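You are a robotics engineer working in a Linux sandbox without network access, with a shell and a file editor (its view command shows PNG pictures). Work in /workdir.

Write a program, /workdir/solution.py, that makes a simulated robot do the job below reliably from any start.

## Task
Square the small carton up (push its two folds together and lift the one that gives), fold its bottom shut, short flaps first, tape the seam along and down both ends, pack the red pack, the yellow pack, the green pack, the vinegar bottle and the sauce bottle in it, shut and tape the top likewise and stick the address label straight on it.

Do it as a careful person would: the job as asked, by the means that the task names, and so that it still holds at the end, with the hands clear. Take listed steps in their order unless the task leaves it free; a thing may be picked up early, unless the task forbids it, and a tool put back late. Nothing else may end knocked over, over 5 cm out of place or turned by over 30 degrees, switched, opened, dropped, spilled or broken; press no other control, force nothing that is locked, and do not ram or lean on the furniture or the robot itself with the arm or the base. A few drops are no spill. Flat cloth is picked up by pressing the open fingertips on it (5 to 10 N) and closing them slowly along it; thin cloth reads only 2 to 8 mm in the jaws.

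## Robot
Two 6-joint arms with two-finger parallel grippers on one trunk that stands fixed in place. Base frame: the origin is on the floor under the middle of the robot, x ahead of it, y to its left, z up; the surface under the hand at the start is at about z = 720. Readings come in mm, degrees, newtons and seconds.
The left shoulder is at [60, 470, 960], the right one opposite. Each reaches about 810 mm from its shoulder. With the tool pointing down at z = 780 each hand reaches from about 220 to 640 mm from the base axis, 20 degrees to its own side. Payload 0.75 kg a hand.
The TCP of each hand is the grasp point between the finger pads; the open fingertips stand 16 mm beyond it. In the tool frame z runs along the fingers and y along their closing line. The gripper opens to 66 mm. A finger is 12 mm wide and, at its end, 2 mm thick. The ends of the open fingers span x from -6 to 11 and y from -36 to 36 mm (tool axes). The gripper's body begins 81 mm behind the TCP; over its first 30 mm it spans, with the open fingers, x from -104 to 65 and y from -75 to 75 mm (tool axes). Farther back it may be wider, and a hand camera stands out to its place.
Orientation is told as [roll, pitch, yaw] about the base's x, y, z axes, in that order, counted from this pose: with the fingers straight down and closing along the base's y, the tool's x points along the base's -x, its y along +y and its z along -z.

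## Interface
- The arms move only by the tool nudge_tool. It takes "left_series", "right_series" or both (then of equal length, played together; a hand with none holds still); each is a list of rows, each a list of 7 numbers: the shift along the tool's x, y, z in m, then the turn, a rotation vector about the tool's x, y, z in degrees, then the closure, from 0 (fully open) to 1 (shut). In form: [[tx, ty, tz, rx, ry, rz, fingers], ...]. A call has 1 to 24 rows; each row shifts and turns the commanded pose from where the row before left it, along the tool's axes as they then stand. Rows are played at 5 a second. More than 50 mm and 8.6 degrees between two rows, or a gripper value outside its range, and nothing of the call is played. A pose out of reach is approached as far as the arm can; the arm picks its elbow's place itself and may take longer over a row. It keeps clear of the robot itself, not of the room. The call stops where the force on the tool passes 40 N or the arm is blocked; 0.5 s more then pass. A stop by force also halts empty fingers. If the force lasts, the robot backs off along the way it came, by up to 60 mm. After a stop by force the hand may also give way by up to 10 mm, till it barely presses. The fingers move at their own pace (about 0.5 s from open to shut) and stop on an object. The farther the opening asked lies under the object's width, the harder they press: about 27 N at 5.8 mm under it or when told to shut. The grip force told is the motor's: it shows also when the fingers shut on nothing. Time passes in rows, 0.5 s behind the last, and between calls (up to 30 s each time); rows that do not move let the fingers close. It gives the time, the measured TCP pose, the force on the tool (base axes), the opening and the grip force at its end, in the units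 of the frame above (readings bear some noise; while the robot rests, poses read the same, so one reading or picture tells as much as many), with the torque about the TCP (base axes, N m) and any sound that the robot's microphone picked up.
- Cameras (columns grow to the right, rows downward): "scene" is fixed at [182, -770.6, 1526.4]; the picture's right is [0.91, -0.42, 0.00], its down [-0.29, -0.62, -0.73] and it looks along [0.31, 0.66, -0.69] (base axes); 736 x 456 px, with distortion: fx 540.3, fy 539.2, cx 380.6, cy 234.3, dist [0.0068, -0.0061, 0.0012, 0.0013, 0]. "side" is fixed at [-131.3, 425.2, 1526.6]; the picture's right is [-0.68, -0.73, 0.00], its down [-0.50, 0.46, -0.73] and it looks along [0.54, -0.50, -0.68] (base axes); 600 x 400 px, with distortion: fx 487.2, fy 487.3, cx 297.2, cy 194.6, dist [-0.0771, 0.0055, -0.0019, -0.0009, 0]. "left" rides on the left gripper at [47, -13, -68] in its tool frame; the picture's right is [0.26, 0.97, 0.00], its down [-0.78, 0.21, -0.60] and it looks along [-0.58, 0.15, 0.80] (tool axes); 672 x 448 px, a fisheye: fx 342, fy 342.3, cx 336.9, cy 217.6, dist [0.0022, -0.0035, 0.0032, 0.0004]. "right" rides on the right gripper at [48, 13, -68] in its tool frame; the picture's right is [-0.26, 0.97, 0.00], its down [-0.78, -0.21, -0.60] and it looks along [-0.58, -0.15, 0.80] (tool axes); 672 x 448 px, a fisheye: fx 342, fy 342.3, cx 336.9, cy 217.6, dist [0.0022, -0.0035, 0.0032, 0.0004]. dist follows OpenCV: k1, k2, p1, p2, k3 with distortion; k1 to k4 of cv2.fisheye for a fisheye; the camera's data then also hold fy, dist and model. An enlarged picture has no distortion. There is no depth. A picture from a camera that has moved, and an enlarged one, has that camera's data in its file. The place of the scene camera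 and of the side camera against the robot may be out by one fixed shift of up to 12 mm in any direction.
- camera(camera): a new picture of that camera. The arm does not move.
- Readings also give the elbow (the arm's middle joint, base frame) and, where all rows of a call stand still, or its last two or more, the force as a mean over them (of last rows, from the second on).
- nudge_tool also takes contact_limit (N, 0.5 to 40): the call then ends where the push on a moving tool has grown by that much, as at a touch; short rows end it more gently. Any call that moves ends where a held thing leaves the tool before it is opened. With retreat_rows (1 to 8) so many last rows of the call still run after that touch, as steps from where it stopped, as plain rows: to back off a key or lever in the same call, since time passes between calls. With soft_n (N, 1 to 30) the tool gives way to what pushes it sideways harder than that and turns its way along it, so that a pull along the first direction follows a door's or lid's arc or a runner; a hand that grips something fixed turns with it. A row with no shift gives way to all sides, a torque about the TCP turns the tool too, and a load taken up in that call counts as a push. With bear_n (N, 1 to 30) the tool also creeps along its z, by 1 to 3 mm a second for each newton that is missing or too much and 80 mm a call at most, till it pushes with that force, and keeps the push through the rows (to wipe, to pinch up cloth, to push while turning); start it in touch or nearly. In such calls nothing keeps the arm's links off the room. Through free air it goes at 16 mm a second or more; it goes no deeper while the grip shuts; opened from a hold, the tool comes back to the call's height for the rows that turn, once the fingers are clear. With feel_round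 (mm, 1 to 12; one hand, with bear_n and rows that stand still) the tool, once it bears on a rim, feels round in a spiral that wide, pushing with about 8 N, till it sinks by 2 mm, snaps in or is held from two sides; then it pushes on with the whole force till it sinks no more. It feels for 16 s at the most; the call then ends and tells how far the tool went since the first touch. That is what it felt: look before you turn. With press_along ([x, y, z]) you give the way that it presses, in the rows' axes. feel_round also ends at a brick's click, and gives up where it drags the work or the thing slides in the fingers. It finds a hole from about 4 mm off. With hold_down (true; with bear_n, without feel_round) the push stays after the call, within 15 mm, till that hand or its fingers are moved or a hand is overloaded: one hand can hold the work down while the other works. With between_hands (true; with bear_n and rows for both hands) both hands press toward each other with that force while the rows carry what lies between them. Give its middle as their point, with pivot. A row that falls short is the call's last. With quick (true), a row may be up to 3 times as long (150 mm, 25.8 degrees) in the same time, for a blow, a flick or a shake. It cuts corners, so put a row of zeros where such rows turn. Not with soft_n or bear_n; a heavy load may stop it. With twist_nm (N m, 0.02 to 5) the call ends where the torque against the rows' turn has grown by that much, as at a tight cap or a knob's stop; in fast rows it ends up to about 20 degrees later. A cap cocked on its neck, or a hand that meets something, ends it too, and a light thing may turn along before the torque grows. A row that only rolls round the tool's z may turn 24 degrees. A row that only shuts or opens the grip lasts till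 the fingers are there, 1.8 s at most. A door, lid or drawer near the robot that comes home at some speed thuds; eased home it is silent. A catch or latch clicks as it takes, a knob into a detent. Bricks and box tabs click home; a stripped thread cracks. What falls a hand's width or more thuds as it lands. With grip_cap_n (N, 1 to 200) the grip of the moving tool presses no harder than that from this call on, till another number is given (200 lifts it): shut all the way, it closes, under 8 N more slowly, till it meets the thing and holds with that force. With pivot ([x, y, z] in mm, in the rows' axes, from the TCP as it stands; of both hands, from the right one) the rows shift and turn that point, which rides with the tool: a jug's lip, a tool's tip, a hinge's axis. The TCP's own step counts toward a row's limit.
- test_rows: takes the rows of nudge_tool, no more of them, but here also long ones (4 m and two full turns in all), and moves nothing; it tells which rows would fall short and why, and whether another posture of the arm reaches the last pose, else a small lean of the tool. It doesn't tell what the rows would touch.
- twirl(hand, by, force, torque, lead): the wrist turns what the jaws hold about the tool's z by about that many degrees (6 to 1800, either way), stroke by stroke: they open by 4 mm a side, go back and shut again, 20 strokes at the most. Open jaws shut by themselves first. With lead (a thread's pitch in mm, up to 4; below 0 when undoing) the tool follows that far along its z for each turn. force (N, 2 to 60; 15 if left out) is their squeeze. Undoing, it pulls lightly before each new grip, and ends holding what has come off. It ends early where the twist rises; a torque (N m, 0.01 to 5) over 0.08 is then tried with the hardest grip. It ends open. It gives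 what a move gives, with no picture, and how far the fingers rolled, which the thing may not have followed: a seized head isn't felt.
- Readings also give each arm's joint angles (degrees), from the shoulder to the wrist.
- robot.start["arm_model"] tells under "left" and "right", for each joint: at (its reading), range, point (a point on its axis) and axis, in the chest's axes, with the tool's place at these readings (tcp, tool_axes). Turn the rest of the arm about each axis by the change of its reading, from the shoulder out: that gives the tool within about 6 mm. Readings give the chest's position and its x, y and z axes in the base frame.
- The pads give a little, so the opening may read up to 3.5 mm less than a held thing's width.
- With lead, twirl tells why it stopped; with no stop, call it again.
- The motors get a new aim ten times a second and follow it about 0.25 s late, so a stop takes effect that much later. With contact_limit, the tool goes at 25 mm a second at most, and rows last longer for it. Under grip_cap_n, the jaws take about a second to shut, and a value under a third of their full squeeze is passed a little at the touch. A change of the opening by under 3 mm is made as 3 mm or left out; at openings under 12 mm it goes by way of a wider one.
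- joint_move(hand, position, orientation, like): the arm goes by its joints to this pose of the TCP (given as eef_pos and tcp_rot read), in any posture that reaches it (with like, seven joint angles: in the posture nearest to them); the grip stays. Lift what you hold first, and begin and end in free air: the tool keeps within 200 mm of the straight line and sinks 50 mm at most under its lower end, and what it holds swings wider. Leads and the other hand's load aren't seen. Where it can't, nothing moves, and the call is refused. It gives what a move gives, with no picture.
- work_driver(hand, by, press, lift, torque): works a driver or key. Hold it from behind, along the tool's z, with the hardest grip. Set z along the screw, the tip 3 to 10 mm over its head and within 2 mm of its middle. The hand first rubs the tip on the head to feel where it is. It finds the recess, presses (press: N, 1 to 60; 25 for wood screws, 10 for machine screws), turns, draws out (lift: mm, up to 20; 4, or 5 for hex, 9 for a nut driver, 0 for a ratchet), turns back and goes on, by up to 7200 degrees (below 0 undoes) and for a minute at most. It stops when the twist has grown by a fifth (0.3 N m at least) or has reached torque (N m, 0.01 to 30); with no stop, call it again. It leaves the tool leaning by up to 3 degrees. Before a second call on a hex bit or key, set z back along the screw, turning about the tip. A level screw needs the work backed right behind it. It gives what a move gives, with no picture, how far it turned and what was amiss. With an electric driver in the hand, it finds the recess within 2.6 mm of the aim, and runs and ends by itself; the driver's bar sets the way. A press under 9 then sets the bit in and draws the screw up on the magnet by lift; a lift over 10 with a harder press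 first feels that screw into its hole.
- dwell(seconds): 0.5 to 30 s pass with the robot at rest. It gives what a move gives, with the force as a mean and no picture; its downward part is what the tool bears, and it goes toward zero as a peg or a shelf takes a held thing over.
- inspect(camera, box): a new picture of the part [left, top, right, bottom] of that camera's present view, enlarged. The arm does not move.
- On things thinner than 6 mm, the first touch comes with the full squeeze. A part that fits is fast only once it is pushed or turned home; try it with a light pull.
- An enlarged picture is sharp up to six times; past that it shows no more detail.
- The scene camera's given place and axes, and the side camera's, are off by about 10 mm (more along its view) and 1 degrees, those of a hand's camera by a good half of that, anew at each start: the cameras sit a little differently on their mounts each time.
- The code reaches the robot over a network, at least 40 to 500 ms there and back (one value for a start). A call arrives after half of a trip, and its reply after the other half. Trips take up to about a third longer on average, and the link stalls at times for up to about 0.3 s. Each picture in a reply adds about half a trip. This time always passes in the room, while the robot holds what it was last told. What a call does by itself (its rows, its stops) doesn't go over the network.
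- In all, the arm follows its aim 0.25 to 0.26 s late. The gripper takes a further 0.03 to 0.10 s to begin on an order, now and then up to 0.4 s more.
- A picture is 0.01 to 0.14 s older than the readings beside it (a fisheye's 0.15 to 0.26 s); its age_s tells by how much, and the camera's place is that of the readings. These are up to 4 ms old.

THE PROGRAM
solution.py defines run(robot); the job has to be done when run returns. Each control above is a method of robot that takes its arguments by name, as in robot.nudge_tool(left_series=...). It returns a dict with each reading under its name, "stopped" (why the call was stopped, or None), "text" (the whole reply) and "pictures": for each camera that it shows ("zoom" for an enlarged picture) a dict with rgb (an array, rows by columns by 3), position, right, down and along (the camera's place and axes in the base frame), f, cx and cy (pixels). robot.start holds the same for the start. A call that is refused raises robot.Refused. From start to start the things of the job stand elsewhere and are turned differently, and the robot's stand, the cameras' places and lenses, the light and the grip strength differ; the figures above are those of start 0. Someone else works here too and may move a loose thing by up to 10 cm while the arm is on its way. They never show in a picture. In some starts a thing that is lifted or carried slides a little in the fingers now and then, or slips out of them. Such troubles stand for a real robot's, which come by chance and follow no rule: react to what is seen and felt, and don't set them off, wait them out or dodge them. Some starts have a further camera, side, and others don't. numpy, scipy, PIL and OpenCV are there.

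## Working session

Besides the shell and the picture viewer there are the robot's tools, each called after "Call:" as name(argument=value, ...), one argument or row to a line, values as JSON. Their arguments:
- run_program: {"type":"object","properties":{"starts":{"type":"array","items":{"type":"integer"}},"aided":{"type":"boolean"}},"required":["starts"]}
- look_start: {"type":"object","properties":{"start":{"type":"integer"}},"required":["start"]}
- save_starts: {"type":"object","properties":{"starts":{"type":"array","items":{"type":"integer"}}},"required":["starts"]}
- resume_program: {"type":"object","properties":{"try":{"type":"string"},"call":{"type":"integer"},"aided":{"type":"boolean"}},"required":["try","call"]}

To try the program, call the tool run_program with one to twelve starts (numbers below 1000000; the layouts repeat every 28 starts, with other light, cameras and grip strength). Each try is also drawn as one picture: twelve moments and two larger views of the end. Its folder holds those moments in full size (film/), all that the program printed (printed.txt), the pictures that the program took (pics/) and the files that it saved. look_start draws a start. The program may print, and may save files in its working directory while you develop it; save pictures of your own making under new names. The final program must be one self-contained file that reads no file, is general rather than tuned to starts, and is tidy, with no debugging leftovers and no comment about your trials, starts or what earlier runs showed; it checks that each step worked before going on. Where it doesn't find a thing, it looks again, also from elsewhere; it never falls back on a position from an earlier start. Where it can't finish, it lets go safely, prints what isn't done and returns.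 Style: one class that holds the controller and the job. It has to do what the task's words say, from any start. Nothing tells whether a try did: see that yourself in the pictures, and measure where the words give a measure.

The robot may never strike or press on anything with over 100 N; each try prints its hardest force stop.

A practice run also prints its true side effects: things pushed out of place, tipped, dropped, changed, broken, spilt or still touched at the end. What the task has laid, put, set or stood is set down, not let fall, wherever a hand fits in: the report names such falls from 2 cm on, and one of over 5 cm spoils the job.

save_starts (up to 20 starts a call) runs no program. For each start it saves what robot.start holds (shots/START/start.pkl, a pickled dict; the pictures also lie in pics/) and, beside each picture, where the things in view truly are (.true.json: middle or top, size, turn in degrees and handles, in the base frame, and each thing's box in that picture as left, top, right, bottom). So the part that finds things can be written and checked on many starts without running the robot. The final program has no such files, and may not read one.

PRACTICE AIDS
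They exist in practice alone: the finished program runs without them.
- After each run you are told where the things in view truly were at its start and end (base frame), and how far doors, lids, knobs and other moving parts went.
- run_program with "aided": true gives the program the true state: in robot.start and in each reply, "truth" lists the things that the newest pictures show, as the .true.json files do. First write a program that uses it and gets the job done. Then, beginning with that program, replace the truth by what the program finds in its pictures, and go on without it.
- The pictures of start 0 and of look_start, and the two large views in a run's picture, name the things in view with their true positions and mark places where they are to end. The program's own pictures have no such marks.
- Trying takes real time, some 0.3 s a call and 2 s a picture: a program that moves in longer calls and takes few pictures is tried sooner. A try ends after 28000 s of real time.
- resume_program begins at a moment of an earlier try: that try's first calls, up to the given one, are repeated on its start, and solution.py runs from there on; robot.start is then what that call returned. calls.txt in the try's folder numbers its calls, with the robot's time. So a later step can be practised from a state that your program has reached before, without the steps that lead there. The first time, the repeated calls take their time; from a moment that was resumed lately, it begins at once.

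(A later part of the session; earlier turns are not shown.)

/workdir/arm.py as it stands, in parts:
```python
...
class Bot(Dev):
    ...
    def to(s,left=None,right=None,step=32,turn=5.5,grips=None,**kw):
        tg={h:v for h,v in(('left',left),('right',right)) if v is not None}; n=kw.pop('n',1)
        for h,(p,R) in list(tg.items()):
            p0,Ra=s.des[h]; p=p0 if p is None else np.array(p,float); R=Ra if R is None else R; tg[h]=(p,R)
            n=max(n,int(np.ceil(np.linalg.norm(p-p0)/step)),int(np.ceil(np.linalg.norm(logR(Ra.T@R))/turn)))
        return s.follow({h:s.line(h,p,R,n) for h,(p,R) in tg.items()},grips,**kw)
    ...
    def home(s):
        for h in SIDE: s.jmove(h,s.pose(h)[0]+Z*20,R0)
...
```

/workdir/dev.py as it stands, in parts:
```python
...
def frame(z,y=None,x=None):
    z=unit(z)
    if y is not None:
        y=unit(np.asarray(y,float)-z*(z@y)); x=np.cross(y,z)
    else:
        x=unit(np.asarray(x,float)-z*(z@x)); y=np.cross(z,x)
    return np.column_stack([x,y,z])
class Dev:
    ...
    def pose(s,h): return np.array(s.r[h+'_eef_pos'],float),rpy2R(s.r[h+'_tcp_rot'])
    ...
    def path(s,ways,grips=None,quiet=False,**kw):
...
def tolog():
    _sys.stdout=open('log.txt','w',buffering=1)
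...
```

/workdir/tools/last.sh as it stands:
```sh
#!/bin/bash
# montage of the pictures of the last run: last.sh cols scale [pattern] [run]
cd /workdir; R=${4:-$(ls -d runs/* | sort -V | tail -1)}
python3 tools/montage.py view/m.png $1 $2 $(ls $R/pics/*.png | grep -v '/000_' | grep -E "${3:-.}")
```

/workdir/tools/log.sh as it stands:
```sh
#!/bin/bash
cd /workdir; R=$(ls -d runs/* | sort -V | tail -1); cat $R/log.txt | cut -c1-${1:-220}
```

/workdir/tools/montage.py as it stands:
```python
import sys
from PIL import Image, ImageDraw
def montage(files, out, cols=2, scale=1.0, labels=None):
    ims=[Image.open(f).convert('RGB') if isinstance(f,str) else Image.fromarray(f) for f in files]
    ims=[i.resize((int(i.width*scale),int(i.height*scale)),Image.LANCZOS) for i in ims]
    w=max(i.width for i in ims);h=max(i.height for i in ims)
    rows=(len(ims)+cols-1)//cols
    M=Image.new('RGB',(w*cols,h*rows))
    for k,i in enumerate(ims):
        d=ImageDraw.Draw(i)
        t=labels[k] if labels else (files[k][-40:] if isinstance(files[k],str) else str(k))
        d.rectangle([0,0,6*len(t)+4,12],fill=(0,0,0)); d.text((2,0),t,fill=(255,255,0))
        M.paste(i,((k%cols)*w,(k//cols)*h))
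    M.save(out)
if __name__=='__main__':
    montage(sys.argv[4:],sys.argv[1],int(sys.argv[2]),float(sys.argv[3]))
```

Call:
run_program(
  starts=[13],
  aided=true,
)

```text
start 13: the program ran to its end; ended at 65 s after 59 calls; force stops 0; side effects: none; picture: runs/016_start13/film.png
truly, at the start (base frame, mm): small carton middle [396.0, 50.0, 722.0], turned -91.0 degrees; red pack middle [400.0, 326.0, 782.0], turned 91.0 degrees; small carton inside top [334.0, 52.0, 798.0], turned -91.0 degrees; yellow pack middle [325.0, 320.0, 782.0], turned 94.0 degrees; green pack middle [250.0, 314.0, 782.0], turned 97.0 degrees; vinegar bottle middle [363.0, 418.0, 772.0], turned 94.0 degrees; sauce bottle middle [273.0, 411.0, 772.0], turned 94.0 degrees; address label middle [442.0, -327.0, 795.0], turned -86.0 degrees; small carton front bottom flap middle [289.0, 53.0, 722.0], turned to 0.0 degrees (shut 90.0, open 0.0); small carton left bottom flap middle [294.0, 88.0, 728.0], turned to 0.0 degrees (shut 90.0, open 0.0); small carton back bottom flap middle [286.0, -97.0, 731.0], turned to 0.0 degrees (shut 90.0, open 0.0); small carton left wall middle [396.0, 85.0, 728.0], turned to 2.0 degrees (shut 90.0, open 0.0); small carton back wall middle [392.0, -100.0, 731.0], turned to 178.0 degrees (shut 90.0, open 0.0); small carton right bottom flap middle [289.0, -132.0, 724.0], turned to -0.0 degrees (shut 90.0, open 0.0); sampler tray middle [322.0, 360.0, 727.0], turned 94.0 degrees; small carton right wall middle [391.0, -135.0, 724.0], turned to 2.0 degrees (shut 90.0, open 0.0)
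truly, at the end (base frame, mm): small carton middle [404.0, 50.0, 722.0], turned -92.0 degrees; red pack middle [400.0, 326.0, 782.0], turned 91.0 degrees; small carton inside top [341.0, 52.0, 798.0], turned -92.0 degrees; yellow pack middle [325.0, 320.0, 782.0], turned 94.0 degrees; green pack middle [250.0, 314.0, 782.0], turned 97.0 degrees; vinegar bottle middle [363.0, 418.0, 772.0], turned 94.0 degrees; sauce bottle middle [273.0, 411.0, 772.0], turned 94.0 degrees; address label middle [442.0, -327.0, 795.0], turned -86.0 degrees; small carton left wall middle [404.0, 85.0, 728.0], turned to 2.0 degrees (shut 90.0, open 0.0); small carton right wall middle [399.0, -135.0, 724.0], turned to 2.0 degrees (shut 90.0, open 0.0); small carton back wall middle [400.0, -100.0, 731.0], turned to 178.0 degrees (shut 90.0, open 0.0); small carton left bottom flap middle [302.0, 88.0, 728.0], turned to 0.0 degrees (shut 90.0, open 0.0); small carton right bottom flap middle [296.0, -132.0, 724.0], turned to 0.0 degrees (shut 90.0, open 0.0); small carton left top flap middle [507.0, 82.0, 728.0], turned to 0.0 degrees (shut 90.0, open 0.0); small carton front bottom flap middle [297.0, 53.0, 722.0], turned to 0.1 degrees (shut 90.0, open 0.0); small carton back bottom flap middle [293.0, -97.0, 731.0], turned to 0.0 degrees (shut 90.0, open 0.0)
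truly, parts that move: small carton front bottom flap turns from 90 (shut) to 0 (open) degrees: 0 at the start, 0 to 0.1 on the way, 0.1 at the end; small carton left bottom flap turns from 90 (shut) to 0 (open) degrees: 0 at the start, 0 to 0 on the way, 0 at the end; small carton back bottom flap turns from 90 (shut) to 0 (open) degrees: 0 at the start, 0 to 0 on the way, 0 at the end; small carton left wall turns from 90 (shut) to 0 (open) degrees: 2 at the start, 2 to 4 on the way, 2 at the end; small carton back wall turns from 90 (shut) to 0 (open) degrees: 178 at the start, 176.1 to 178 on the way, 178 at the end; small carton right bottom flap turns from 90 (shut) to 0 (open) degrees: -0 at the start, -0 to -0 on the way, 0 at the end; small carton right wall turns from 90 (shut) to 0 (open) degrees: 2 at the start, 2 to 4 on the way, 2 at the end; small carton left top flap turns from 90 (shut) to 0 (open) degrees: 0 at the start, 0 to 0 on the way, 0 at the end
```

```bash
cd /workdir; tools/log.sh; tools/last.sh 2 1
```

```text
[-0.  -0.2 -1. ] [ 0.   0.2 -1. ]
t5 l p[401.  143.6 766.6] e[1.4 1.4 0.1] er[-0.3  0.  -0.2] F[ 0.2 -0.1  2. ] w66.0 g0 q[40 37 96 12 42 31]
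t5 r p[ 392.9 -194.1  766. ] e[-0.9 -1.8 -0.5] er[-0.1  0.2 -0.4] F[0.  0.2 1.2] w66.0 g0 q[ 36  32 106  13  37  27]
t6 l p[399.2 144.7 754.5] e[-0.4  2.5 -2. ] er[ 0.2  0.4 -0.1] F[-3.6  2.9  1.2] w66.0 g0 q[40 38 96 12 41 31]
t6 r p[ 395.2 -191.3  756.9] e[1.4 1.  0.4] er[ 0.2 -0.   0.1] F[-2.7 -2.   1.1] w66.0 g0 q[ 36  33 105  14  36  26]
t8 l p[401.4 138.5 743.6] e[ 1.8 -3.7  7.1] er[-0.4 -0.3 -0.4] F[-4.4  5.3  8.9] w65.7 g0 q[41 40 95 12 39 30]
t8 r p[ 396.5 -191.   743.5] e[2.7 1.3 7. ] er[ 0.4 -0.2  0.5] F[-10.6  -9.4  23.5] w65.7 g0 q[ 36  35 105  15  34  25]
table 1.8955501258129743 1.7988755398362173
== trial 2 9
(array([401.2, 163.1, 726.2]), array([ 392.4, -215.6,  730.9]))
t13 l p[399.5 128.  746.4] e[ 0.1 -0.2  1. ] er[ 0.1 -0.3  0.4] F[-4.   8.   2.8] w66.0 g1 q[42 40 93 11 40 33]
t13 r p[ 393.9 -178.8  752.6] e[-0.1 -0.5  0.3] er[-0.1  0.3 -0.7] F[-4.2 -7.6  4.6] w66.0 g0 q[ 38  35 103  13  37  29]
(array([397.9, 157.8, 725. ]), array([ 390.9, -208.5,  731.2]))
     btf:0.0 bw:178.0 ftf:0.0 lbf:0.0 ltf:0.0 lw:2.0 rbf:0.0 rw:2.0 [([396.0, 50.0, 722.0], -92.0, 0)]
t14 l p[399.8 127.6 746.2] e[ 0.4 -0.6  0.8] er[ 0.1 -0.   0.6] F[-2.8 15.3  5.1] w66.0 g0 q[42 41 93 11 41 34]
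t14 r p[ 394.2 -178.5  752.6] e[ 0.2 -0.2  0.3] er[-0.4  0.4 -0.8] F[ -2.5 -13.5   2.7] w66.0 g0 q[ 38  35 103  13  37  30]
(array([398. , 157.4, 724.8]), array([ 391.1, -208.3,  731.3]))
     btf:0.0 bw:178.0 ftf:0.0 lbf:0.0 ltf:0.0 lw:2.0 rbf:0.0 rw:2.0 [([396.0, 50.0, 722.0], -91.0, 0)]
t16 l p[400.1 127.3 746.3] e[ 0.7 -0.9  0.9] er[ 0.1 -0.   0.7] F[-1.8 20.8  5. ] w66.0 g0 q[42 41 93 11 41 34]
t16 r p[ 394.2 -178.3  752.8] e[ 0.2 -0.   0.5] er[-0.3  0.4 -0.9] F[ -1.7 -20.7   5.1] w66.0 g1 q[ 38  35 103  13  37  30]
(array([398.3, 157.1, 724.9]), array([ 391.1, -208. ,  731.5]))
     btf:0.0 bw:178.0 ftf:0.0 lbf:0.0 ltf:0.0 lw:2.0 rbf:0.0 rw:2.0 [([396.0, 50.0, 722.0], -91.0, 0)]
t17 l p[400.8 126.8 746. ] e[ 1.4 -1.4  0.6] er[-0.  -0.1  1.4] F[-1.6 28.7 11.2] w66.0 g0 q[42 41 93 11 40 34]
t17 r p[ 394.6 -178.3  753.2] e[ 0.6 -0.   0.9] er[-0.3  0.4 -1.2] F[ -3.6 -28.6   4. ] w66.0 g0 q[ 38  35 103  13  37  30]
(array([398.6, 156.5, 724.5]), array([ 391.3, -208. ,  731.9]))
     btf:0.0 bw:178.0 ftf:0.0 lbf:0.0 ltf:0.0 lw:2.0 rbf:0.0 rw:2.0 [([396.0, 50.0, 722.0], -91.0, 0)]
t19 l p[400.9 126.8 746. ] e[ 1.5 -1.4  0.6] er[-0.1 -0.1  1.4] F[-1.8 27.3 12.3] w66.0 g0 q[42 41 93 11 40 34]
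t19 r p[ 394.8 -178.5  753.3] e[ 0.8 -0.2 -4. ] er[-0.2  0.4 -1.2] F[  3.2 -25.4  -4.5] w66.0 g0 q[ 38  35 103  13  37  30]
     btf:0.0 bw:178.0 ftf:0.0 lbf:0.0 ltf:0.0 lw:2.1 rbf:0.0 rw:2.0 [([397.0, 50.0, 722.0], -91.0, 0)]
t20 l p[401.1 126.9 746. ] e[ 1.7 -1.3  0.6] er[-0.1 -0.2  1.4] F[-1.6 27.9 10.5] w66.0 g0 q[42 41 93 11 40 34]
t20 r p[ 395.2 -178.3  758.4] e[ 1.2 -0.  -3.9] er[-0.1  0.4 -1.2] F[  3.5 -25.8  -2.7] w66.0 g0 q[ 38  34 103  13  38  30]
     btf:0.0 bw:176.1 ftf:0.0 lbf:0.0 ltf:0.0 lw:4.0 rbf:0.0 rw:4.0 [([397.0, 50.0, 722.0], -91.0, 0)]
     bbf:0.0 bw:178.0 fbf:0.1 lbf:0.0 ltf:0.0 lw:2.0 rbf:0.0 rw:2.0 [([398.0, 50.0, 722.0], -91.0, 0)]
== trial 2 6
(array([398.1, 165.5, 724.1]), array([ 392.3, -213.1,  729.3]))
t27 l p[398.9 128.3 746.7] e[-0.5  0.1  1.3] er[ 0.2 -0.1  0.5] F[-4.7  9.3  3.5] w66.0 g0 q[42 40 93 11 40 34]
t27 r p[ 394.3 -178.8  749.6] e[ 0.3 -0.5  0.3] er[-0.2  0.1 -0.4] F[-4.8 -9.6  3.5] w66.0 g0 q[ 38  35 103  13  36  29]
(array([397.2, 158.1, 725.3]), array([ 391.5, -208.5,  728.2]))
     bbf:0.0 btf:0.0 bw:178.0 lbf:0.0 ltf:0.0 lw:2.0 rbf:0.0 rw:2.0 [([398.0, 51.0, 722.0], -91.0, 0)]
t28 l p[399.4 128.1 746.4] e[ 0.  -0.1  1. ] er[ 0.  -0.   0.6] F[-3.9 16.2  3.4] w66.0 g0 q[42 41 93 12 40 33]
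t28 r p[ 394.5 -178.5  749.9] e[ 0.5 -0.2  0.6] er[-0.2  0.2 -0.9] F[ -3.  -14.7   5. ] w66.0 g0 q[ 38  35 103  13  36  29]
(array([397.6, 157.8, 724.9]), array([ 391.4, -208.2,  728.5]))
     bbf:0.0 btf:0.0 bw:178.0 lbf:0.0 ltf:0.0 lw:2.0 rbf:0.0 rw:2.0 [([398.0, 51.0, 722.0], -91.0, 0)]
t30 l p[399.4 127.9 746.6] e[ 0.  -0.3  1.2] er[0.2 0.2 0.6] F[-4.6 24.9  2.9] w66.0 g1 q[42 41 93 11 41 34]
t30 r p[ 395.1 -178.2  749.8] e[1.1 0.1 0.5] er[ 0.   0.1 -0.8] F[ -2.3 -22.3   4.1] w66.0 g1 q[ 38  35 103  13  36  29]
(array([397.5, 157.7, 725.2]), array([ 392.1, -207.8,  728.3]))
     bbf:0.0 btf:0.0 bw:178.0 lbf:0.0 ltf:0.0 lw:2.0 rbf:0.0 rw:2.0 [([398.0, 51.0, 722.0], -91.0, 0)]
t31 l p[400.9 127.3 746.6] e[ 1.5 -0.9  1.2] er[ 0.  -0.   1.1] F[-0.2 29.4  4. ] w66.0 g0 q[42 41 93 11 41 34]
t31 r p[ 395.2 -178.2  750. ] e[1.2 0.1 0.7] er[ 0.   0.2 -1.3] F[ -3.2 -30.3   6. ] w66.0 g0 q[ 38  35 103  13  36  30]
(array([398.8, 157. , 725.1]), array([ 391.9, -207.8,  728.5]))
     bbf:0.0 btf:0.0 bw:178.0 lbf:0.0 ltf:0.0 lw:2.0 rbf:0.0 rw:2.0 [([399.0, 51.0, 722.0], -91.0, 0)]
t33 l p[401.6 127.2 746.4] e[ 2.2 -1.   1. ] er[-0.1 -0.1  1.1] F[ 0.1 28.3  1.2] w66.0 g0 q[42 41 92 11 40 34]
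t33 r p[ 395.2 -178.5  750.2] e[ 1.2 -0.2 -4.1] er[ 0.   0.3 -1.2] F[  4.  -26.1  -4.5] w66.0 g0 q[ 37  35 103  13  36  29]
     bbf:0.0 btf:0.0 bw:178.0 lbf:0.0 ltf:0.0 lw:2.0 rbf:0.0 rw:2.0 [([400.0, 50.0, 722.0], -92.0, 0)]
t34 l p[401.9 127.3 746.2] e[ 2.5 -0.9  0.8] er[-0.1 -0.2  1.1] F[-1.7 28.5  3.1] w66.0 g0 q[42 41 93 11 40 34]
t34 r p[ 395.5 -178.4  754.7] e[ 1.5 -0.1 -4.6] er[ 0.1  0.1 -1.2] F[  4.5 -24.9  -4.7] w66.0 g0 q[ 37  35 103  13  37  30]
     btf:0.0 bw:178.0 fbf:0.1 lbf:0.0 ltf:0.0 lw:2.0 rbf:0.0 rw:2.0 [([400.0, 50.0, 723.0], -92.0, 1)]
     bbf:0.0 bw:178.0 fbf:0.1 lbf:0.0 ltf:0.0 lw:2.0 rbf:0.0 rw:2.0 [([401.0, 51.0, 722.0], -91.0, 0)]
== trial 3.5 11
(array([398.9, 164. , 726.6]), array([ 391.8, -214.6,  734. ]))
t41 l p[400.1 128.8 747.9] e[0.7 0.6 1. ] er[ 0.1 -0.1  0.3] F[-4.3  8.5  2.8] w66.0 g0 q[42 40 93 11 41 33]
t41 r p[ 393.7 -178.   755.3] e[-0.3  0.3  1. ] er[-0.  0. -0.] F[-3.  -7.4  2. ] w66.0 g0 q[ 38  34 103  13  37  29]
(array([398.5, 158.6, 726.5]), array([ 391.2, -207.7,  733.8]))
     bbf:0.0 bw:178.0 fbf:0.1 lbf:0.0 ltf:0.0 lw:2.0 rbf:0.0 rw:2.0 [([401.0, 51.0, 722.0], -91.0, 0)]
t43 l p[384.4 103.  751.6] e[-15.  -25.2   4.7] er[-1.3 -0.7 -2. ] F[-0.5  0.9  1. ] w66.0 g0 q[45 40 92 12 40 33]
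t43 r p[ 383.4 -156.1  758.9] e[-10.6  22.2   4.6] er[ 1.  -0.6  2. ] F[-1.4 -0.7  0.5] w66.0 g0 q[ 41  34 102  14  36  29]
(array([384.2, 132.3, 729.4]), array([ 382.1, -185.5,  736.9]))
     bbf:0.0 bw:178.0 fbf:0.1 lbf:0.0 ltf:0.0 lw:2.0 rbf:0.0 rw:2.0 [([401.0, 55.0, 722.0], -92.0, 0)]
t44 l p[373.6  89.5 752.6] e[-25.8 -38.7   5.7] er[-2.4 -0.5 -3.1] F[ 0.   0.3 -0.7] w66.0 g0 q[47 40 92 14 39 33]
t44 r p[ 375.  -142.5  760. ] e[-19.   35.8   5.7] er[ 1.9 -0.9  3.2] F[-1.3 -2.1  0.4] w66.0 g0 q[ 42  34 102  15  36  29]
(array([373.9, 118.3, 729.9]), array([ 374.5, -171.5,  737.5]))
     bbf:0.0 bw:178.0 fbf:0.1 lbf:0.0 ltf:0.0 lw:2.0 rbf:0.0 rw:2.0 [([401.0, 55.0, 722.0], -92.0, 0)]
t46 l p[363.3  74.4 755.4] e[-36.1 -53.8   8.5] er[-3.6 -0.8 -4.5] F[-2.1  2.9  0.3] w66.0 g0 q[49 40 92 15 39 33]
t46 r p[ 366.5 -128.4  761.9] e[-27.5  49.9   7.6] er[ 2.9 -1.   4.2] F[-2.2 -0.8  0.2] w66.0 g0 q[ 44  34 102  16  35  29]
(array([364.4, 102.8, 732.1]), array([ 366.5, -157. ,  738.9]))
     bbf:0.0 btf:0.0 bw:178.0 fbf:0.1 lbf:0.0 lw:2.0 rbf:0.0 rw:2.0 [([401.0, 55.0, 722.0], -92.0, 0)]
t47 l p[363.5  74.  755.9] e[-35.9 -54.2   9. ] er[-3.5 -0.8 -4.5] F[-2.6  1.8 -1.2] w66.0 g0 q[49 40 91 14 39 33]
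t47 r p[ 369.2 -125.3  771.6] e[-24.8  53.   12.3] er[ 3.6 -1.7  4.2] F[ 0.1  0.7 -3.1] w66.0 g0 q[ 44  33 102  16  36  29]
     bbf:0.0 btf:0.0 bw:178.0 fbf:0.1 lbf:0.0 lw:2.0 rbf:0.0 rw:2.0 [([401.0, 55.0, 722.0], -92.0, 0)]
t48 l p[363.9  73.5 756.3] e[-35.5 -54.7   9.4] er[-3.6 -0.8 -4.5] F[-1.7  1.8 -0.4] w66.0 g0 q[49 40 91 14 39 33]
t48 r p[ 369.2 -124.6  778. ] e[-24.8  53.7  13.7] er[ 3.8 -1.8  4.2] F[ 0.8  1.3 -3.2] w66.0 g0 q[ 44  32 102  16  36  29]
     bbf:0.0 btf:0.0 bw:178.0 fbf:0.1 lbf:0.0 lw:2.0 rbf:0.0 rw:2.0 [([401.0, 55.0, 722.0], -92.0, 0)]
     bw:178.0 fbf:0.1 ftf:0.0 lbf:0.0 ltf:0.0 lw:2.0 rbf:0.0 rw:2.0 [([401.0, 57.0, 722.0], -91.0, 0)]
== trial 2 2
(array([397.7, 164.4, 723.9]), array([ 390.3, -214. ,  725.4]))
t56 l p[399.1 128.8 745.4] e[-0.3  0.6  0. ] er[0.2 0.1 0.5] F[-4.5  8.2  2.7] w66.0 g0 q[42 41 93 11 41 33]
t56 r p[ 392.4 -178.1  746.3] e[-1.6  0.2  1. ] er[ 0.1 -0.  -0.1] F[-3.6 -7.4  3.6] w66.0 g0 q[ 38  36 103  14  35  28]
(array([397.3, 158.6, 724. ]), array([ 389.8, -207.7,  724.8]))
     bbf:0.0 bw:178.0 fbf:0.1 lbf:0.0 ltf:0.0 lw:2.0 rbf:0.0 rw:2.0 [([401.0, 51.0, 722.0], -91.0, 0)]
t57 l p[399.3 128.4 745.6] e[-0.1  0.2  0.2] er[0.2 0.2 0.4] F[-1.8 14.1  2.3] w66.0 g0 q[42 41 93 11 41 33]
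t57 r p[ 392.5 -177.8  746.3] e[-1.5  0.5  1. ] er[ 0.   0.1 -0.2] F[ -5.4 -15.    4.4] w66.0 g0 q[ 38  36 103  14  36  28]
(array([397.5, 158.2, 724.2]), array([ 389.8, -207.5,  724.8]))
     bbf:0.0 bw:178.0 fbf:0.1 lbf:0.0 ltf:0.0 lw:2.0 rbf:0.0 rw:2.0 [([401.0, 51.0, 722.0], -91.0, 0)]
t59 l p[399.6 128.2 745.2] e[ 0.2 -0.  -0.2] er[0.1 0.3 0.6] F[-5.1 24.6  3.8] w66.0 g0 q[42 41 93 12 41 33]
t59 r p[ 392.7 -177.6  746.5] e[-1.3  0.7  1.2] er[ 0.1  0.3 -0.4] F[ -6.3 -23.2   4.7] w66.0 g1 q[ 38  36 103  14  36  28]
(array([397.7, 158. , 723.8]), array([ 389.9, -207.2,  725. ]))
     bbf:0.0 bw:178.0 fbf:0.1 lbf:0.0 ltf:0.0 lw:2.0 rbf:0.0 rw:2.0 [([401.0, 51.0, 722.0], -91.0, 0)]
t60 l p[401.1 127.8 745.6] e[ 1.7 -0.4  0.2] er[0.  0.1 1. ] F[-0.4 29.2  4.1] w66.0 g0 q[42 41 92 12 41 34]
t60 r p[ 393.  -177.4  746.6] e[-1.   0.9  1.3] er[ 0.1  0.4 -0.8] F[ -7.3 -31.9   7.4] w66.0 g0 q[ 38  36 103  14  36  29]
(array([399.1, 157.5, 724.1]), array([ 389.9, -207. ,  725.1]))
     bbf:0.0 bw:178.0 fbf:0.1 lbf:0.0 ltf:0.0 lw:2.0 rbf:0.0 rw:2.0 [([402.0, 51.0, 722.0], -91.0, 0)]
t62 l p[401.3 127.9 745.5] e[ 1.9 -0.3  0.1] er[0.  0.1 1. ] F[ 1.3 28.2  1.8] w66.0 g0 q[42 41 92 12 41 34]
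t62 r p[ 393.4 -177.4  746.9] e[-0.6  0.9 -3.4] er[ 0.2  0.4 -1. ] F[  1.8 -26.5  -1.6] w66.0 g0 q[ 38  36 103  14  36  29]
     bbf:0.0 bw:178.0 fbf:0.1 lbf:0.0 ltf:0.0 lw:2.0 rbf:0.0 rw:2.0 [([402.0, 51.0, 722.0], -91.0, 0)]
t63 l p[401.6 127.9 745.4] e[ 2.2 -0.3  0. ] er[ 0. -0.  1.] F[-0.4 27.3  3.2] w66.0 g0 q[42 41 92 11 41 34]
t63 r p[ 393.3 -177.6  748.9] e[-0.7  0.7 -6.4] er[ 0.2  0.4 -0.6] F[  3.8 -24.2  -4.7] w66.0 g0 q[ 38  35 103  14  36  28]
     bbf:0.0 bw:178.0 fbf:0.1 lbf:0.0 ltf:0.0 lw:2.0 rbf:0.0 rw:2.0 [([402.0, 51.0, 722.0], -91.0, 0)]
     bbf:0.0 bw:178.0 fbf:0.1 lbf:0.0 ltf:0.0 lw:2.0 rbf:0.0 rw:2.0 [([404.0, 50.0, 722.0], -92.0, 0)]
```

```bash
cd /workdir; cat > solution.py <<'EOF'
import sys,os; sys.path.insert(0,'/workdir')
from arm import *
def run(robot):
    tolog(); d=Bot(robot); d.home()
    for (gl,ll),(gr,lr) in (((1,-10),(1,-12)),((0,12),(1,-12)),((1,-10),(0,12)),((0,12),(0,12)),((1,0),(1,0)),((0,12),(1,0))):
        print('== trial',gl,ll,gr,lr)
        c=d.T['small carton']; C=np.array(c['centre'],float); a=np.radians(c['yaw']); u=np.array([np.cos(a),np.sin(a),0]); w=np.cross(Z,u)
        L=C-110*u; Rr=C+260*u; L[2]=Rr[2]=720
        RL=frame(rv(w*-ll)@-Z,y=-u); RR=frame(rv(w*lr)@-Z,y=-u)
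        tl=np.array([2,-2 if gl else 33,16.]); tr=np.array([2,2 if gr else -33,16.])
        def P(l,r): return dict(left=(l-RL@tl,RL),right=(r-RR@tr,RR))
        def tips(): 
            a,A=d.pose('left'); b,B=d.pose('right'); return a+A@tl,b+B@tr
        d.to(**P(L-u*14+Z*70,Rr+u*14+Z*70),grips={'left':gl,'right':gr},n=4); d.to(**P(L-u*14+Z*25,Rr+u*14+Z*25));d.to(**P(L-u*14+Z*15,Rr+u*14+Z*15))
        d.to(**P(L-u*14-Z*4,Rr+u*14-Z*4),step=4,free=False); zl,zr=[t[2]-720 for t in tips()]; print('table',zl,zr)
        hl,hr=1.2,3
        d.to(**P(L-u*14+Z*(zl+10),Rr+u*14+Z*(zr+10)))
        d.to(**P(L-u*12+Z*(zl+hl),Rr+u*12+Z*(zr+hr)),step=5)
        d.to(**P(L-u*0+Z*(zl+hl),Rr+u*0+Z*(zr+hr)),n=5,free=False,push={'left':u*5,'right':-u*5}); print(tips())
        d.to(**P(L-u*0+Z*(zl+hl),Rr+u*0+Z*(zr+hr)),n=3,free=False,push={'left':u*10,'right':-u*10})
        d.to(**P(L-u*0+Z*(zl+hl),Rr+u*0+Z*(zr+hr+18)),n=5,free=False);ang(d)
        for F in(14,18,22,26,30):
            d.to(**P(L+Z*(zl+hl),Rr+Z*(zr+hr+18)),n=3,free=False,push={'left':u*F,'right':-u*F}); print(F,tips(),d.r['left_force'],d.r['right_force']); ang(d)
            if d.r['stopped'] or d.T['small carton left wall']['now']>6: break
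        d.to(**P(L+Z*(zl+hl),Rr+Z*(zr+hr+18)),n=3,free=False,push={'left':u*6,'right':-u*6});ang(d)
        d.to(**P(L+Z*(zl+hl),Rr+Z*(zr+hr+2)),n=3,free=False,push={'left':u*0,'right':-u*0})
        d.to(**P(L-u*14+Z*(zl+hl+3),Rr+u*14+Z*(zr+hr+3)),n=3,free=False); ang(d)
        d.to(**P(L-u*14+Z*70,Rr+u*14+Z*70)); 
    d.cam('scene')
EOF
```

```text
(no output)
```

Call:
run_program(
  starts=[13],
  aided=true,
)

```text
start 13: the program ran to its end; ended at 138 s after 111 calls; force stops 1, the hardest at 45 N; side effects: none; picture: runs/017_start13/film.png
truly, at the start (base frame, mm): small carton middle [396.0, 50.0, 722.0], turned -91.0 degrees; red pack middle [400.0, 326.0, 782.0], turned 91.0 degrees; small carton inside top [334.0, 52.0, 798.0], turned -91.0 degrees; yellow pack middle [325.0, 320.0, 782.0], turned 94.0 degrees; green pack middle [250.0, 314.0, 782.0], turned 97.0 degrees; vinegar bottle middle [363.0, 418.0, 772.0], turned 94.0 degrees; sauce bottle middle [273.0, 411.0, 772.0], turned 94.0 degrees; address label middle [442.0, -327.0, 795.0], turned -86.0 degrees; small carton front bottom flap middle [289.0, 53.0, 722.0], turned to 0.0 degrees (shut 90.0, open 0.0); small carton left bottom flap middle [294.0, 88.0, 728.0], turned to 0.0 degrees (shut 90.0, open 0.0); small carton back bottom flap middle [286.0, -97.0, 731.0], turned to 0.0 degrees (shut 90.0, open 0.0); small carton left wall middle [396.0, 85.0, 728.0], turned to 2.0 degrees (shut 90.0, open 0.0); small carton back wall middle [392.0, -100.0, 731.0], turned to 178.0 degrees (shut 90.0, open 0.0); small carton right bottom flap middle [289.0, -132.0, 724.0], turned to -0.0 degrees (shut 90.0, open 0.0); sampler tray middle [322.0, 360.0, 727.0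], turned 94.0 degrees; small carton right wall middle [391.0, -135.0, 724.0], turned to 2.0 degrees (shut 90.0, open 0.0)
truly, at the end (base frame, mm): small carton middle [402.0, 14.0, 722.0], turned -90.0 degrees; red pack middle [400.0, 326.0, 782.0], turned 91.0 degrees; small carton inside top [340.0, 13.0, 798.0], turned -90.0 degrees; yellow pack middle [325.0, 320.0, 782.0], turned 94.0 degrees; green pack middle [250.0, 314.0, 782.0], turned 97.0 degrees; vinegar bottle middle [363.0, 418.0, 772.0], turned 94.0 degrees; sauce bottle middle [273.0, 411.0, 772.0], turned 94.0 degrees; address label middle [437.0, -337.0, 795.0], turned -81.0 degrees; label feeder middle [463.0, -333.0, 757.0], turned -81.0 degrees; small carton left wall middle [402.0, 49.0, 728.0], turned to 2.0 degrees (shut 90.0, open 0.0); small carton right wall middle [403.0, -172.0, 724.0], turned to 2.0 degrees (shut 90.0, open 0.0); small carton left top flap middle [504.0, 50.0, 728.0], turned to 0.0 degrees (shut 90.0, open 0.0); small carton left bottom flap middle [299.0, 48.0, 728.0], turned to 0.0 degrees (shut 90.0, open 0.0); small carton back wall middle [403.0, -136.0, 731.0], turned to 178.0 degrees (shut 90.0, open 0.0); small carton right bottom flap middle [301.0, -172.0, 724.0], turned to 0.0 degrees (shut 90.0, open 0.0); small carton front top flap middle [508.0, 15.0, 722.0], turned to 0.0 degrees (shut 90.0, open 0.0)
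truly, parts that move: small carton front bottom flap turns from 90 (shut) to 0 (open) degrees: 0 at the start, 0 to 0 on the way, 0 at the end; small carton left bottom flap turns from 90 (shut) to 0 (open) degrees: 0 at the start, 0 to 0 on the way, 0 at the end; small carton back bottom flap turns from 90 (shut) to 0 (open) degrees: 0 at the start, 0 to 0.2 on the way, 0.2 at the end; small carton left wall turns from 90 (shut) to 0 (open) degrees: 2 at the start, 2 to 2.1 on the way, 2 at the end; small carton back wall turns from 90 (shut) to 0 (open) degrees: 178 at the start, 178 to 178 on the way, 178 at the end; small carton right bottom flap turns from 90 (shut) to 0 (open) degrees: -0 at the start, -0.1 to -0 on the way, 0 at the end; small carton right wall turns from 90 (shut) to 0 (open) degrees: 2 at the start, 2 to 2 on the way, 2 at the end; small carton left top flap turns from 90 (shut) to 0 (open) degrees: 0 at the start, 0 to 0 on the way, 0 at the end
```

```bash
cd /workdir; tools/log.sh | sed -E 's/(bbf|btf|fbf|ftf|lbf|ltf|rbf|rtf|bw|rw):-?[0-9.]+ //g; s/array//g'
```

```text
== trial 1 -10 1 -12
table -1.223044030636288 0.32566349672663364
(([397.5, 159.7, 722.1]), ([ 391.2, -211.2,  724.4]))
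     lw:2.0 [([397.0, 53.0, 726.0], -91.0, 2)]
14 (([398.9, 159.6, 721.5]), ([ 391.5, -210.4,  738.6])) [-3.6, 19.6, 4.0] [2.5, -12.4, -2.4]
     lw:2.0 [([397.0, 53.0, 726.0], -91.0, 2)]
18 (([399.3, 158.8, 721.3]), ([ 391. , -210.5,  738.9])) [-0.1, 18.2, 8.2] [2.5, -16.7, -2.1]
     lw:2.0 [([397.0, 52.0, 726.0], -91.0, 2)]
22 (([399.6, 158.6, 721.4]), ([ 390.9, -210.4,  739.1])) [-1.0, 22.8, 8.4] [3.2, -18.2, -3.2]
     lw:2.0 [([397.0, 52.0, 726.0], -91.0, 2)]
26 (([399.8, 158.5, 721.4]), ([ 391.5, -210.6,  739.4])) [-3.8, 30.7, 6.8] [2.5, -25.5, -1.3]
     lw:2.0 [([397.0, 52.0, 726.0], -91.0, 2)]
t21 l p[401.8 158.1 737.8] e[0. 0. 0.] er[0. 0. 0.] F[-1.5  1.  -0.8] w0.0 g24 q[45 46 85 -8 57 50]
t21 r p[ 393.9 -209.3  754.6] e[0. 0. 0.] er[0. 0. 0.] F[1.  0.1 0.1] w0.0 g24 q[ 42  39  95 -10  55  50]
   STOP stopped in row 3 (left hand): the arm was blocked (hand on something outside); the commanded pose is now the measured one
30 (([399.8, 158.8, 721.7]), ([ 391.8, -210.4,  738.5])) [-1.5, 1.0, -0.8] [1.0, 0.1, 0.1]
     lw:2.0 [([398.0, 52.0, 722.0], -91.0, 0)]
     lw:2.0 [([395.0, 43.0, 722.0], -91.0, 0)]
     lw:2.0 [([395.0, 43.0, 722.0], -91.0, 0)]
== trial 0 12 1 -12
table 0.580134822813875 0.021196203652266377
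(([396.5, 153.6, 721.6]), ([ 390.2, -217.8,  725.1]))
     lw:2.0 [([396.0, 46.0, 726.0], -91.0, 2)]
14 (([397.8, 153.4, 721.7]), ([ 389.9, -217. ,  739.7])) [-2.7, 18.7, 0.9] [3.0, -11.7, -2.5]
     lw:2.0 [([397.0, 46.0, 726.0], -91.0, 2)]
18 (([398.6, 153. , 721.9]), ([ 390. , -216.9,  739.8])) [-0.3, 17.7, 1.1] [1.7, -17.1, -1.1]
     lw:2.0 [([397.0, 46.0, 726.0], -91.0, 2)]
22 (([398.6, 152.8, 721.7]), ([ 390. , -216.9,  740.1])) [-0.7, 22.2, 0.3] [0.6, -20.9, -1.8]
     lw:2.0 [([397.0, 46.0, 726.0], -91.0, 2)]
26 (([398.8, 152.7, 721.6]), ([ 390.2, -216.7,  739.8])) [0.5, 24.4, 3.6] [1.4, -23.8, -1.5]
     lw:2.0 [([397.0, 46.0, 726.0], -91.0, 2)]
t44 l p[401.  124.4 744. ] e[0. 0. 0.] er[0. 0. 0.] F[-2.7  1.6  1. ] w65.3 g0 q[42 41 93 14 39 32]
t44 r p[ 392.4 -215.4  755.7] e[0. 0. 0.] er[0. 0. 0.] F[-0.2  0.4  0.1] w0.0 g24 q[ 41  38  97 -10  54  50]
   STOP stopped in row 3 (left hand): the arm was blocked (hand on something outside); the commanded pose is now the measured one
30 (([398.8, 153.5, 721.7]), ([ 390.4, -216.6,  739.6])) [-2.7, 1.6, 1.0] [-0.2, 0.4, 0.1]
     lw:2.0 [([397.0, 45.0, 722.0], -91.0, 0)]
     lw:2.0 [([395.0, 35.0, 722.0], -90.0, 0)]
     lw:2.0 [([395.0, 35.0, 722.0], -90.0, 0)]
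== trial 1 -10 0 12
table -1.6104114985251954 4.073105774663077
(([393.1, 138.7, 722.8]), ([ 397.9, -227.1,  728.6]))
     lw:2.0 [([396.0, 32.0, 726.0], -90.0, 2)]
14 (([394. , 137.4, 722.9]), ([ 399.1, -226.8,  744.6])) [-1.1, 12.2, 4.1] [1.8, -9.6, -3.9]
     lw:2.0 [([396.0, 32.0, 726.0], -90.0, 2)]
18 (([394.1, 137.1, 722.7]), ([ 399.5, -226.8,  745.8])) [3.2, 12.9, 8.7] [3.3, -12.6, -2.1]
     lw:2.0 [([396.0, 32.0, 727.0], -90.0, 3)]
22 (([394.1, 136.7, 722.7]), ([ 399.2, -226.9,  746.1])) [1.9, 17.1, 8.2] [4.6, -17.7, -2.2]
     lw:2.0 [([396.0, 32.0, 727.0], -90.0, 3)]
26 (([394.2, 136.6, 722.7]), ([ 399.2, -226.9,  746.3])) [-0.8, 21.5, 8.5] [1.0, -21.3, -1.5]
     lw:2.0 [([396.0, 31.0, 727.0], -90.0, 3)]
30 (([394.4, 136.4, 722.7]), ([ 399.4, -227. ,  746.6])) [-2.3, 28.9, 7.2] [1.9, -26.3, -0.5]
     lw:2.1 [([397.0, 31.0, 727.0], -90.0, 3)]
     lw:2.1 [([397.0, 32.0, 727.0], -90.0, 3)]
     lw:2.0 [([397.0, 33.0, 722.0], -90.0, 0)]
== trial 0 12 0 12
table 0.5731982686456831 2.0053187654710882
(([394.4, 138.8, 723.7]), ([ 399. , -228.4,  724.3]))
     lw:2.0 [([399.0, 31.0, 726.0], -90.0, 2)]
14 (([395.8, 137.7, 723.9]), ([ 401.1, -227.8,  741.8])) [-2.4, 14.0, 1.8] [2.7, -9.9, -3.0]
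     lw:2.0 [([399.0, 31.0, 727.0], -90.0, 3)]
18 (([396.4, 137.1, 723.9]), ([ 400.4, -227.8,  742.1])) [-0.6, 15.8, 2.7] [3.5, -15.0, -2.8]
     lw:2.0 [([399.0, 30.0, 727.0], -90.0, 3)]
22 (([396.6, 136.8, 723.8]), ([ 399.9, -227.9,  742.3])) [0.1, 21.0, 5.3] [4.8, -17.7, -2.6]
     lw:2.0 [([399.0, 30.0, 727.0], -91.0, 3)]
26 (([396.8, 136.6, 723.7]), ([ 399.8, -227.9,  742.6])) [-0.8, 22.7, 6.5] [4.5, -21.0, -3.7]
     lw:2.0 [([399.0, 30.0, 727.0], -91.0, 3)]
30 (([397. , 136.4, 723.9]), ([ 400.1, -227.9,  742.6])) [-0.3, 24.8, 6.3] [2.7, -24.4, -1.0]
     lw:2.0 [([400.0, 30.0, 727.0], -91.0, 3)]
     lw:2.0 [([400.0, 30.0, 727.0], -91.0, 3)]
     lw:2.0 [([400.0, 30.0, 722.0], -90.0, 0)]
== trial 1 0 1 0
table -0.0031739203500364965 1.207078780305892
(([396.8, 137.3, 723.9]), ([ 399.6, -231.7,  725.7]))
     lw:2.0 [([402.0, 31.0, 726.0], -90.0, 2)]
14 (([399.2, 136.9, 723.1]), ([ 401.4, -230.5,  741.8])) [-0.4, 14.6, 2.0] [4.8, -11.8, -2.7]
     lw:2.0 [([403.0, 31.0, 726.0], -91.0, 2)]
18 (([399.7, 136.4, 723.1]), ([ 400.7, -231. ,  742. ])) [-3.6, 19.8, 3.6] [0.8, -16.5, -1.1]
     lw:2.0 [([403.0, 30.0, 726.0], -91.0, 2)]
22 (([399.8, 136.3, 723.1]), ([ 401.9, -230.5,  742.4])) [-3.3, 24.2, 2.7] [3.5, -19.1, -1.9]
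     lw:2.0 [([404.0, 30.0, 726.0], -91.0, 2)]
26 (([401.1, 136. , 723. ]), ([ 402.1, -230.7,  742.7])) [-1.6, 24.8, 6.8] [2.4, -23.3, -0.8]
     lw:2.0 [([405.0, 30.0, 727.0], -91.0, 3)]
t111 l p[402.7 138.5 739.2] e[0. 0. 0.] er[0. 0. 0.] F[-1.6  1.4  0.5] w0.0 g24 q[44 43 88  0 48 44]
t111 r p[ 403.8 -232.9  758.5] e[0. 0. 0.] er[0. 0. 0.] F[0.6 0.  0.6] w0.0 g23 q[ 35  33 104   0  43  36]
   STOP stopped in row 3 (right hand): the arm was blocked (hand on something outside); the commanded pose is now the measured one
30 (([400.8, 136.3, 723.2]), ([ 401.9, -230.8,  742.5])) [-1.6, 1.4, 0.5] [0.6, 0.0, 0.6]
     lw:2.0 [([405.0, 29.0, 722.0], -91.0, 0)]
     lw:2.0 [([404.0, 28.0, 722.0], -91.0, 0)]
     lw:2.0 [([402.0, 14.0, 726.0], -90.0, 2)]
== trial 0 12 1 0
t121 l p[404.  108.6 749.6] e[0. 0. 0.] er[0. 0. 0.] F[ 2.  -3.2 -1.4] w66.0 g0 q[43 42 90 13 41 33]
t121 r p[ 404.7 -253.7  758.3] e[0. 0. 0.] er[0. 0. 0.] F[0.6 0.1 1. ] w0.0 g0 q[ 32  31 108   0  39  32]
   STOP stopped in row 4 (right hand): the force on the tool passed its limit at 45 N (the readings are from after the stop); the commanded pose is now the me
table 7.034599343102059 22.286370558318822
(([395.7, 113.3, 732. ]), ([ 402.8, -245.4,  744.4]))
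     lw:2.0 [([402.0, 14.0, 722.0], -90.0, 0)]
14 (([385. ,  95.3, 734.4]), ([ 397.6, -226.7,  767.3])) [-2.6, 2.7, 0.4] [-0.8, 0.9, -1.5]
     lw:2.0 [([402.0, 14.0, 722.0], -90.0, 0)]
18 (([379.6,  87.2, 735.7]), ([ 395.4, -218.1,  768.1])) [-0.7, 2.1, 0.7] [-0.3, -0.6, -2.5]
     lw:2.0 [([402.0, 14.0, 722.0], -90.0, 0)]
22 (([373.8,  78.2, 736.8]), ([ 392. , -210.2,  768.9])) [-2.6, 2.8, 0.7] [2.0, 2.0, -2.8]
     lw:2.0 [([402.0, 14.0, 722.0], -90.0, 0)]
26 (([368.1,  71.6, 737.4]), ([ 388.1, -202.1,  769.8])) [-0.4, 1.9, -0.3] [1.7, 0.6, -2.0]
     lw:2.0 [([402.0, 14.0, 722.0], -90.0, 0)]
30 (([362.2,  64.5, 737.8]), ([ 383.9, -194.6,  770.6])) [-1.1, 1.1, 0.4] [1.8, 0.5, -1.4]
     lw:2.0 [([402.0, 14.0, 722.0], -90.0, 0)]
     lw:2.0 [([402.0, 14.0, 722.0], -90.0, 0)]
     lw:2.0 [([402.0, 14.0, 722.0], -90.0, 0)]
```

```bash
cd /workdir; cat > solution.py <<'EOF'
import sys,os; sys.path.insert(0,'/workdir')
from arm import *
def run(robot):
    tolog(); d=Bot(robot); d.home(); zl=None; y0=50
    for hl in (1,2.5,4):
      for hr in (5.5,7,8.5,10):
        c=d.T['small carton']; C=np.array(c['centre'],float); a=np.radians(c['yaw']); u=np.array([np.cos(a),np.sin(a),0]); w=np.cross(Z,u)
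        L=C-110*u; Rr=C+260*u; L[2]=Rr[2]=720
        RL=frame(rv(w*-14)@-Z,y=-u); RR=frame(rv(w*12)@-Z,y=-u)
        tl=np.array([2,33,16.]); tr=np.array([2,-33,16.])
        def P(l,r): return dict(left=(l-RL@tl,RL),right=(r-RR@tr,RR))
        def tips(): 
            a,A=d.pose('left'); b,B=d.pose('right'); return a+A@tl,b+B@tr
        if zl is None:
            d.to(**P(L-u*14+Z*70,Rr+u*14+Z*70),n=4); d.to(**P(L-u*14+Z*25,Rr+u*14+Z*25));d.to(**P(L-u*14+Z*15,Rr+u*14+Z*15));d.to(**P(L-u*14+Z*10,Rr+u*14+Z*10))
            for k in(6,4,2,0,-2,-4):
                d.to(**P(L-u*14+Z*k,Rr+u*14+Z*k),free=False); print(k,tips(),d.r['left_force'],d.r['right_force'])
            zl,zr=[t[2]-720 for t in tips()]; print('table',zl,zr)
        d.to(**P(L-u*14+Z*(zl+hl+8),Rr+u*14+Z*(zr+hr+8)))
        d.to(**P(L-u*10+Z*(zl+hl),Rr+u*10+Z*(zr+hr)),step=5)
        s=u*np.clip(C[1]-y0,-6,6)
        d.to(**P(L+Z*(zl+hl),Rr+Z*(zr+hr)),n=4,free=False,push={'left':u*2,'right':-u*2}); t=tips()
        L=L+s; Rr=Rr+s
        d.to(**P(L+Z*(zl+hl),Rr+Z*(zr+hr)),n=3,free=False,push={'left':u*10,'right':-u*10}); t2=tips()
        print('== trial',hl,hr,'true h %.1f %.1f'%(t[0][2]-720-zl,t[1][2]-720-zr),'%.1f %.1f'%(t2[0][2]-720-zl,t2[1][2]-720-zr),'gap %.1f'%((t2[1]-t2[0])@u),end=' ')
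        if (t2[1]-t2[0])@u>360:
          d.to(**P(L+Z*(zl+hl),Rr+Z*(zr+hr+14)),n=4,free=False)
          for F in(10,15,20,25):
            d.to(**P(L+Z*(zl+hl),Rr+Z*(zr+hr+14)),n=3,free=False,push={'left':u*F,'right':-u*F}); a=[t['now'] for t in d.r['truth'] if t['name'].endswith('left wall')]; print(F,a,d.T['small carton']['tilt'],end='; ')
            if d.r['stopped'] or d.T['small carton left wall']['now']>5: break
        d.to(**P(L+Z*(zl+hl),Rr+Z*(zr+hr+14)),n=3,free=False,push={'left':u*0,'right':-u*0})
        d.to(**P(L-u*14+Z*(zl+hl+3),Rr+u*14+Z*(zr+hr+14)),n=3,free=False); print('after',d.T['small carton left wall']['now'],d.T['small carton']['centre'])
    d.cam('scene')
EOF
```

```text
(no output)
```

Call:
run_program(
  starts=[13],
  aided=true,
)

```text
start 13: the program ran to its end; ended at 167 s after 142 calls; force stops 0; side effects: none; picture: runs/018_start13/film.png
truly, at the start (base frame, mm): small carton middle [396.0, 50.0, 722.0], turned -91.0 degrees; red pack middle [400.0, 326.0, 782.0], turned 91.0 degrees; small carton inside top [334.0, 52.0, 798.0], turned -91.0 degrees; yellow pack middle [325.0, 320.0, 782.0], turned 94.0 degrees; green pack middle [250.0, 314.0, 782.0], turned 97.0 degrees; vinegar bottle middle [363.0, 418.0, 772.0], turned 94.0 degrees; sauce bottle middle [273.0, 411.0, 772.0], turned 94.0 degrees; address label middle [442.0, -327.0, 795.0], turned -86.0 degrees; small carton front bottom flap middle [289.0, 53.0, 722.0], turned to 0.0 degrees (shut 90.0, open 0.0); small carton left bottom flap middle [294.0, 88.0, 728.0], turned to 0.0 degrees (shut 90.0, open 0.0); small carton back bottom flap middle [286.0, -97.0, 731.0], turned to 0.0 degrees (shut 90.0, open 0.0); small carton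 left wall middle [396.0, 85.0, 728.0], turned to 2.0 degrees (shut 90.0, open 0.0); small carton back wall middle [392.0, -100.0, 731.0], turned to 178.0 degrees (shut 90.0, open 0.0); small carton right bottom flap middle [289.0, -132.0, 724.0], turned to -0.0 degrees (shut 90.0, open 0.0); sampler tray middle [322.0, 360.0, 727.0], turned 94.0 degrees; small carton right wall middle [391.0, -135.0, 724.0], turned to 2.0 degrees (shut 90.0, open 0.0)
truly, at the end (base frame, mm): small carton middle [399.0, 50.0, 722.0], turned -92.0 degrees; red pack middle [400.0, 326.0, 782.0], turned 91.0 degrees; small carton inside top [337.0, 52.0, 798.0], turned -92.0 degrees; yellow pack middle [325.0, 320.0, 782.0], turned 94.0 degrees; green pack middle [250.0, 314.0, 782.0], turned 97.0 degrees; vinegar bottle middle [363.0, 418.0, 772.0], turned 94.0 degrees; sauce bottle middle [273.0, 411.0, 772.0], turned 94.0 degrees; address label middle [442.0, -327.0, 795.0], turned -86.0 degrees; small carton left wall middle [400.0, 85.0, 728.0], turned to 2.0 degrees (shut 90.0, open 0.0); small carton right wall middle [394.0, -135.0, 724.0], turned to 2.0 degrees (shut 90.0, open 0.0); small carton back wall middle [395.0, -100.0, 731.0], turned to 178.0 degrees (shut 90.0, open 0.0); small carton left top flap middle [502.0, 82.0, 728.0], turned to 0.0 degrees (shut 90.0, open 0.0); small carton left bottom flap middle [297.0, 88.0, 728.0], turned to 0.0 degrees (shut 90.0, open 0.0); small carton right bottom flap middle [291.0, -132.0, 724.0], turned to -0.0 degrees (shut 90.0, open 0.0); small carton front top flap middle [505.0, 47.0, 722.0], turned to 0.1 degrees (shut 90.0, open 0.0); small carton back bottom flap middle [288.0, -97.0, 731.0], turned to 0.3 degrees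 (shut 90.0, open 0.0)
truly, parts that move: small carton front bottom flap turns from 90 (shut) to 0 (open) degrees: 0 at the start, 0 to 0 on the way, 0 at the end; small carton left bottom flap turns from 90 (shut) to 0 (open) degrees: 0 at the start, 0 to 0 on the way, 0 at the end; small carton back bottom flap turns from 90 (shut) to 0 (open) degrees: 0 at the start, 0 to 0.3 on the way, 0.3 at the end; small carton left wall turns from 90 (shut) to 0 (open) degrees: 2 at the start, 2 to 7.5 on the way, 2 at the end; small carton back wall turns from 90 (shut) to 0 (open) degrees: 178 at the start, 172.5 to 178 on the way, 178 at the end; small carton right bottom flap turns from 90 (shut) to 0 (open) degrees: -0 at the start, -0.1 to -0 on the way, -0 at the end; small carton right wall turns from 90 (shut) to 0 (open) degrees: 2 at the start, 2 to 7.5 on the way, 2 at the end; small carton left top flap turns from 90 (shut) to 0 (open) degrees: 0 at the start, 0 to 0 on the way, 0 at the end
```

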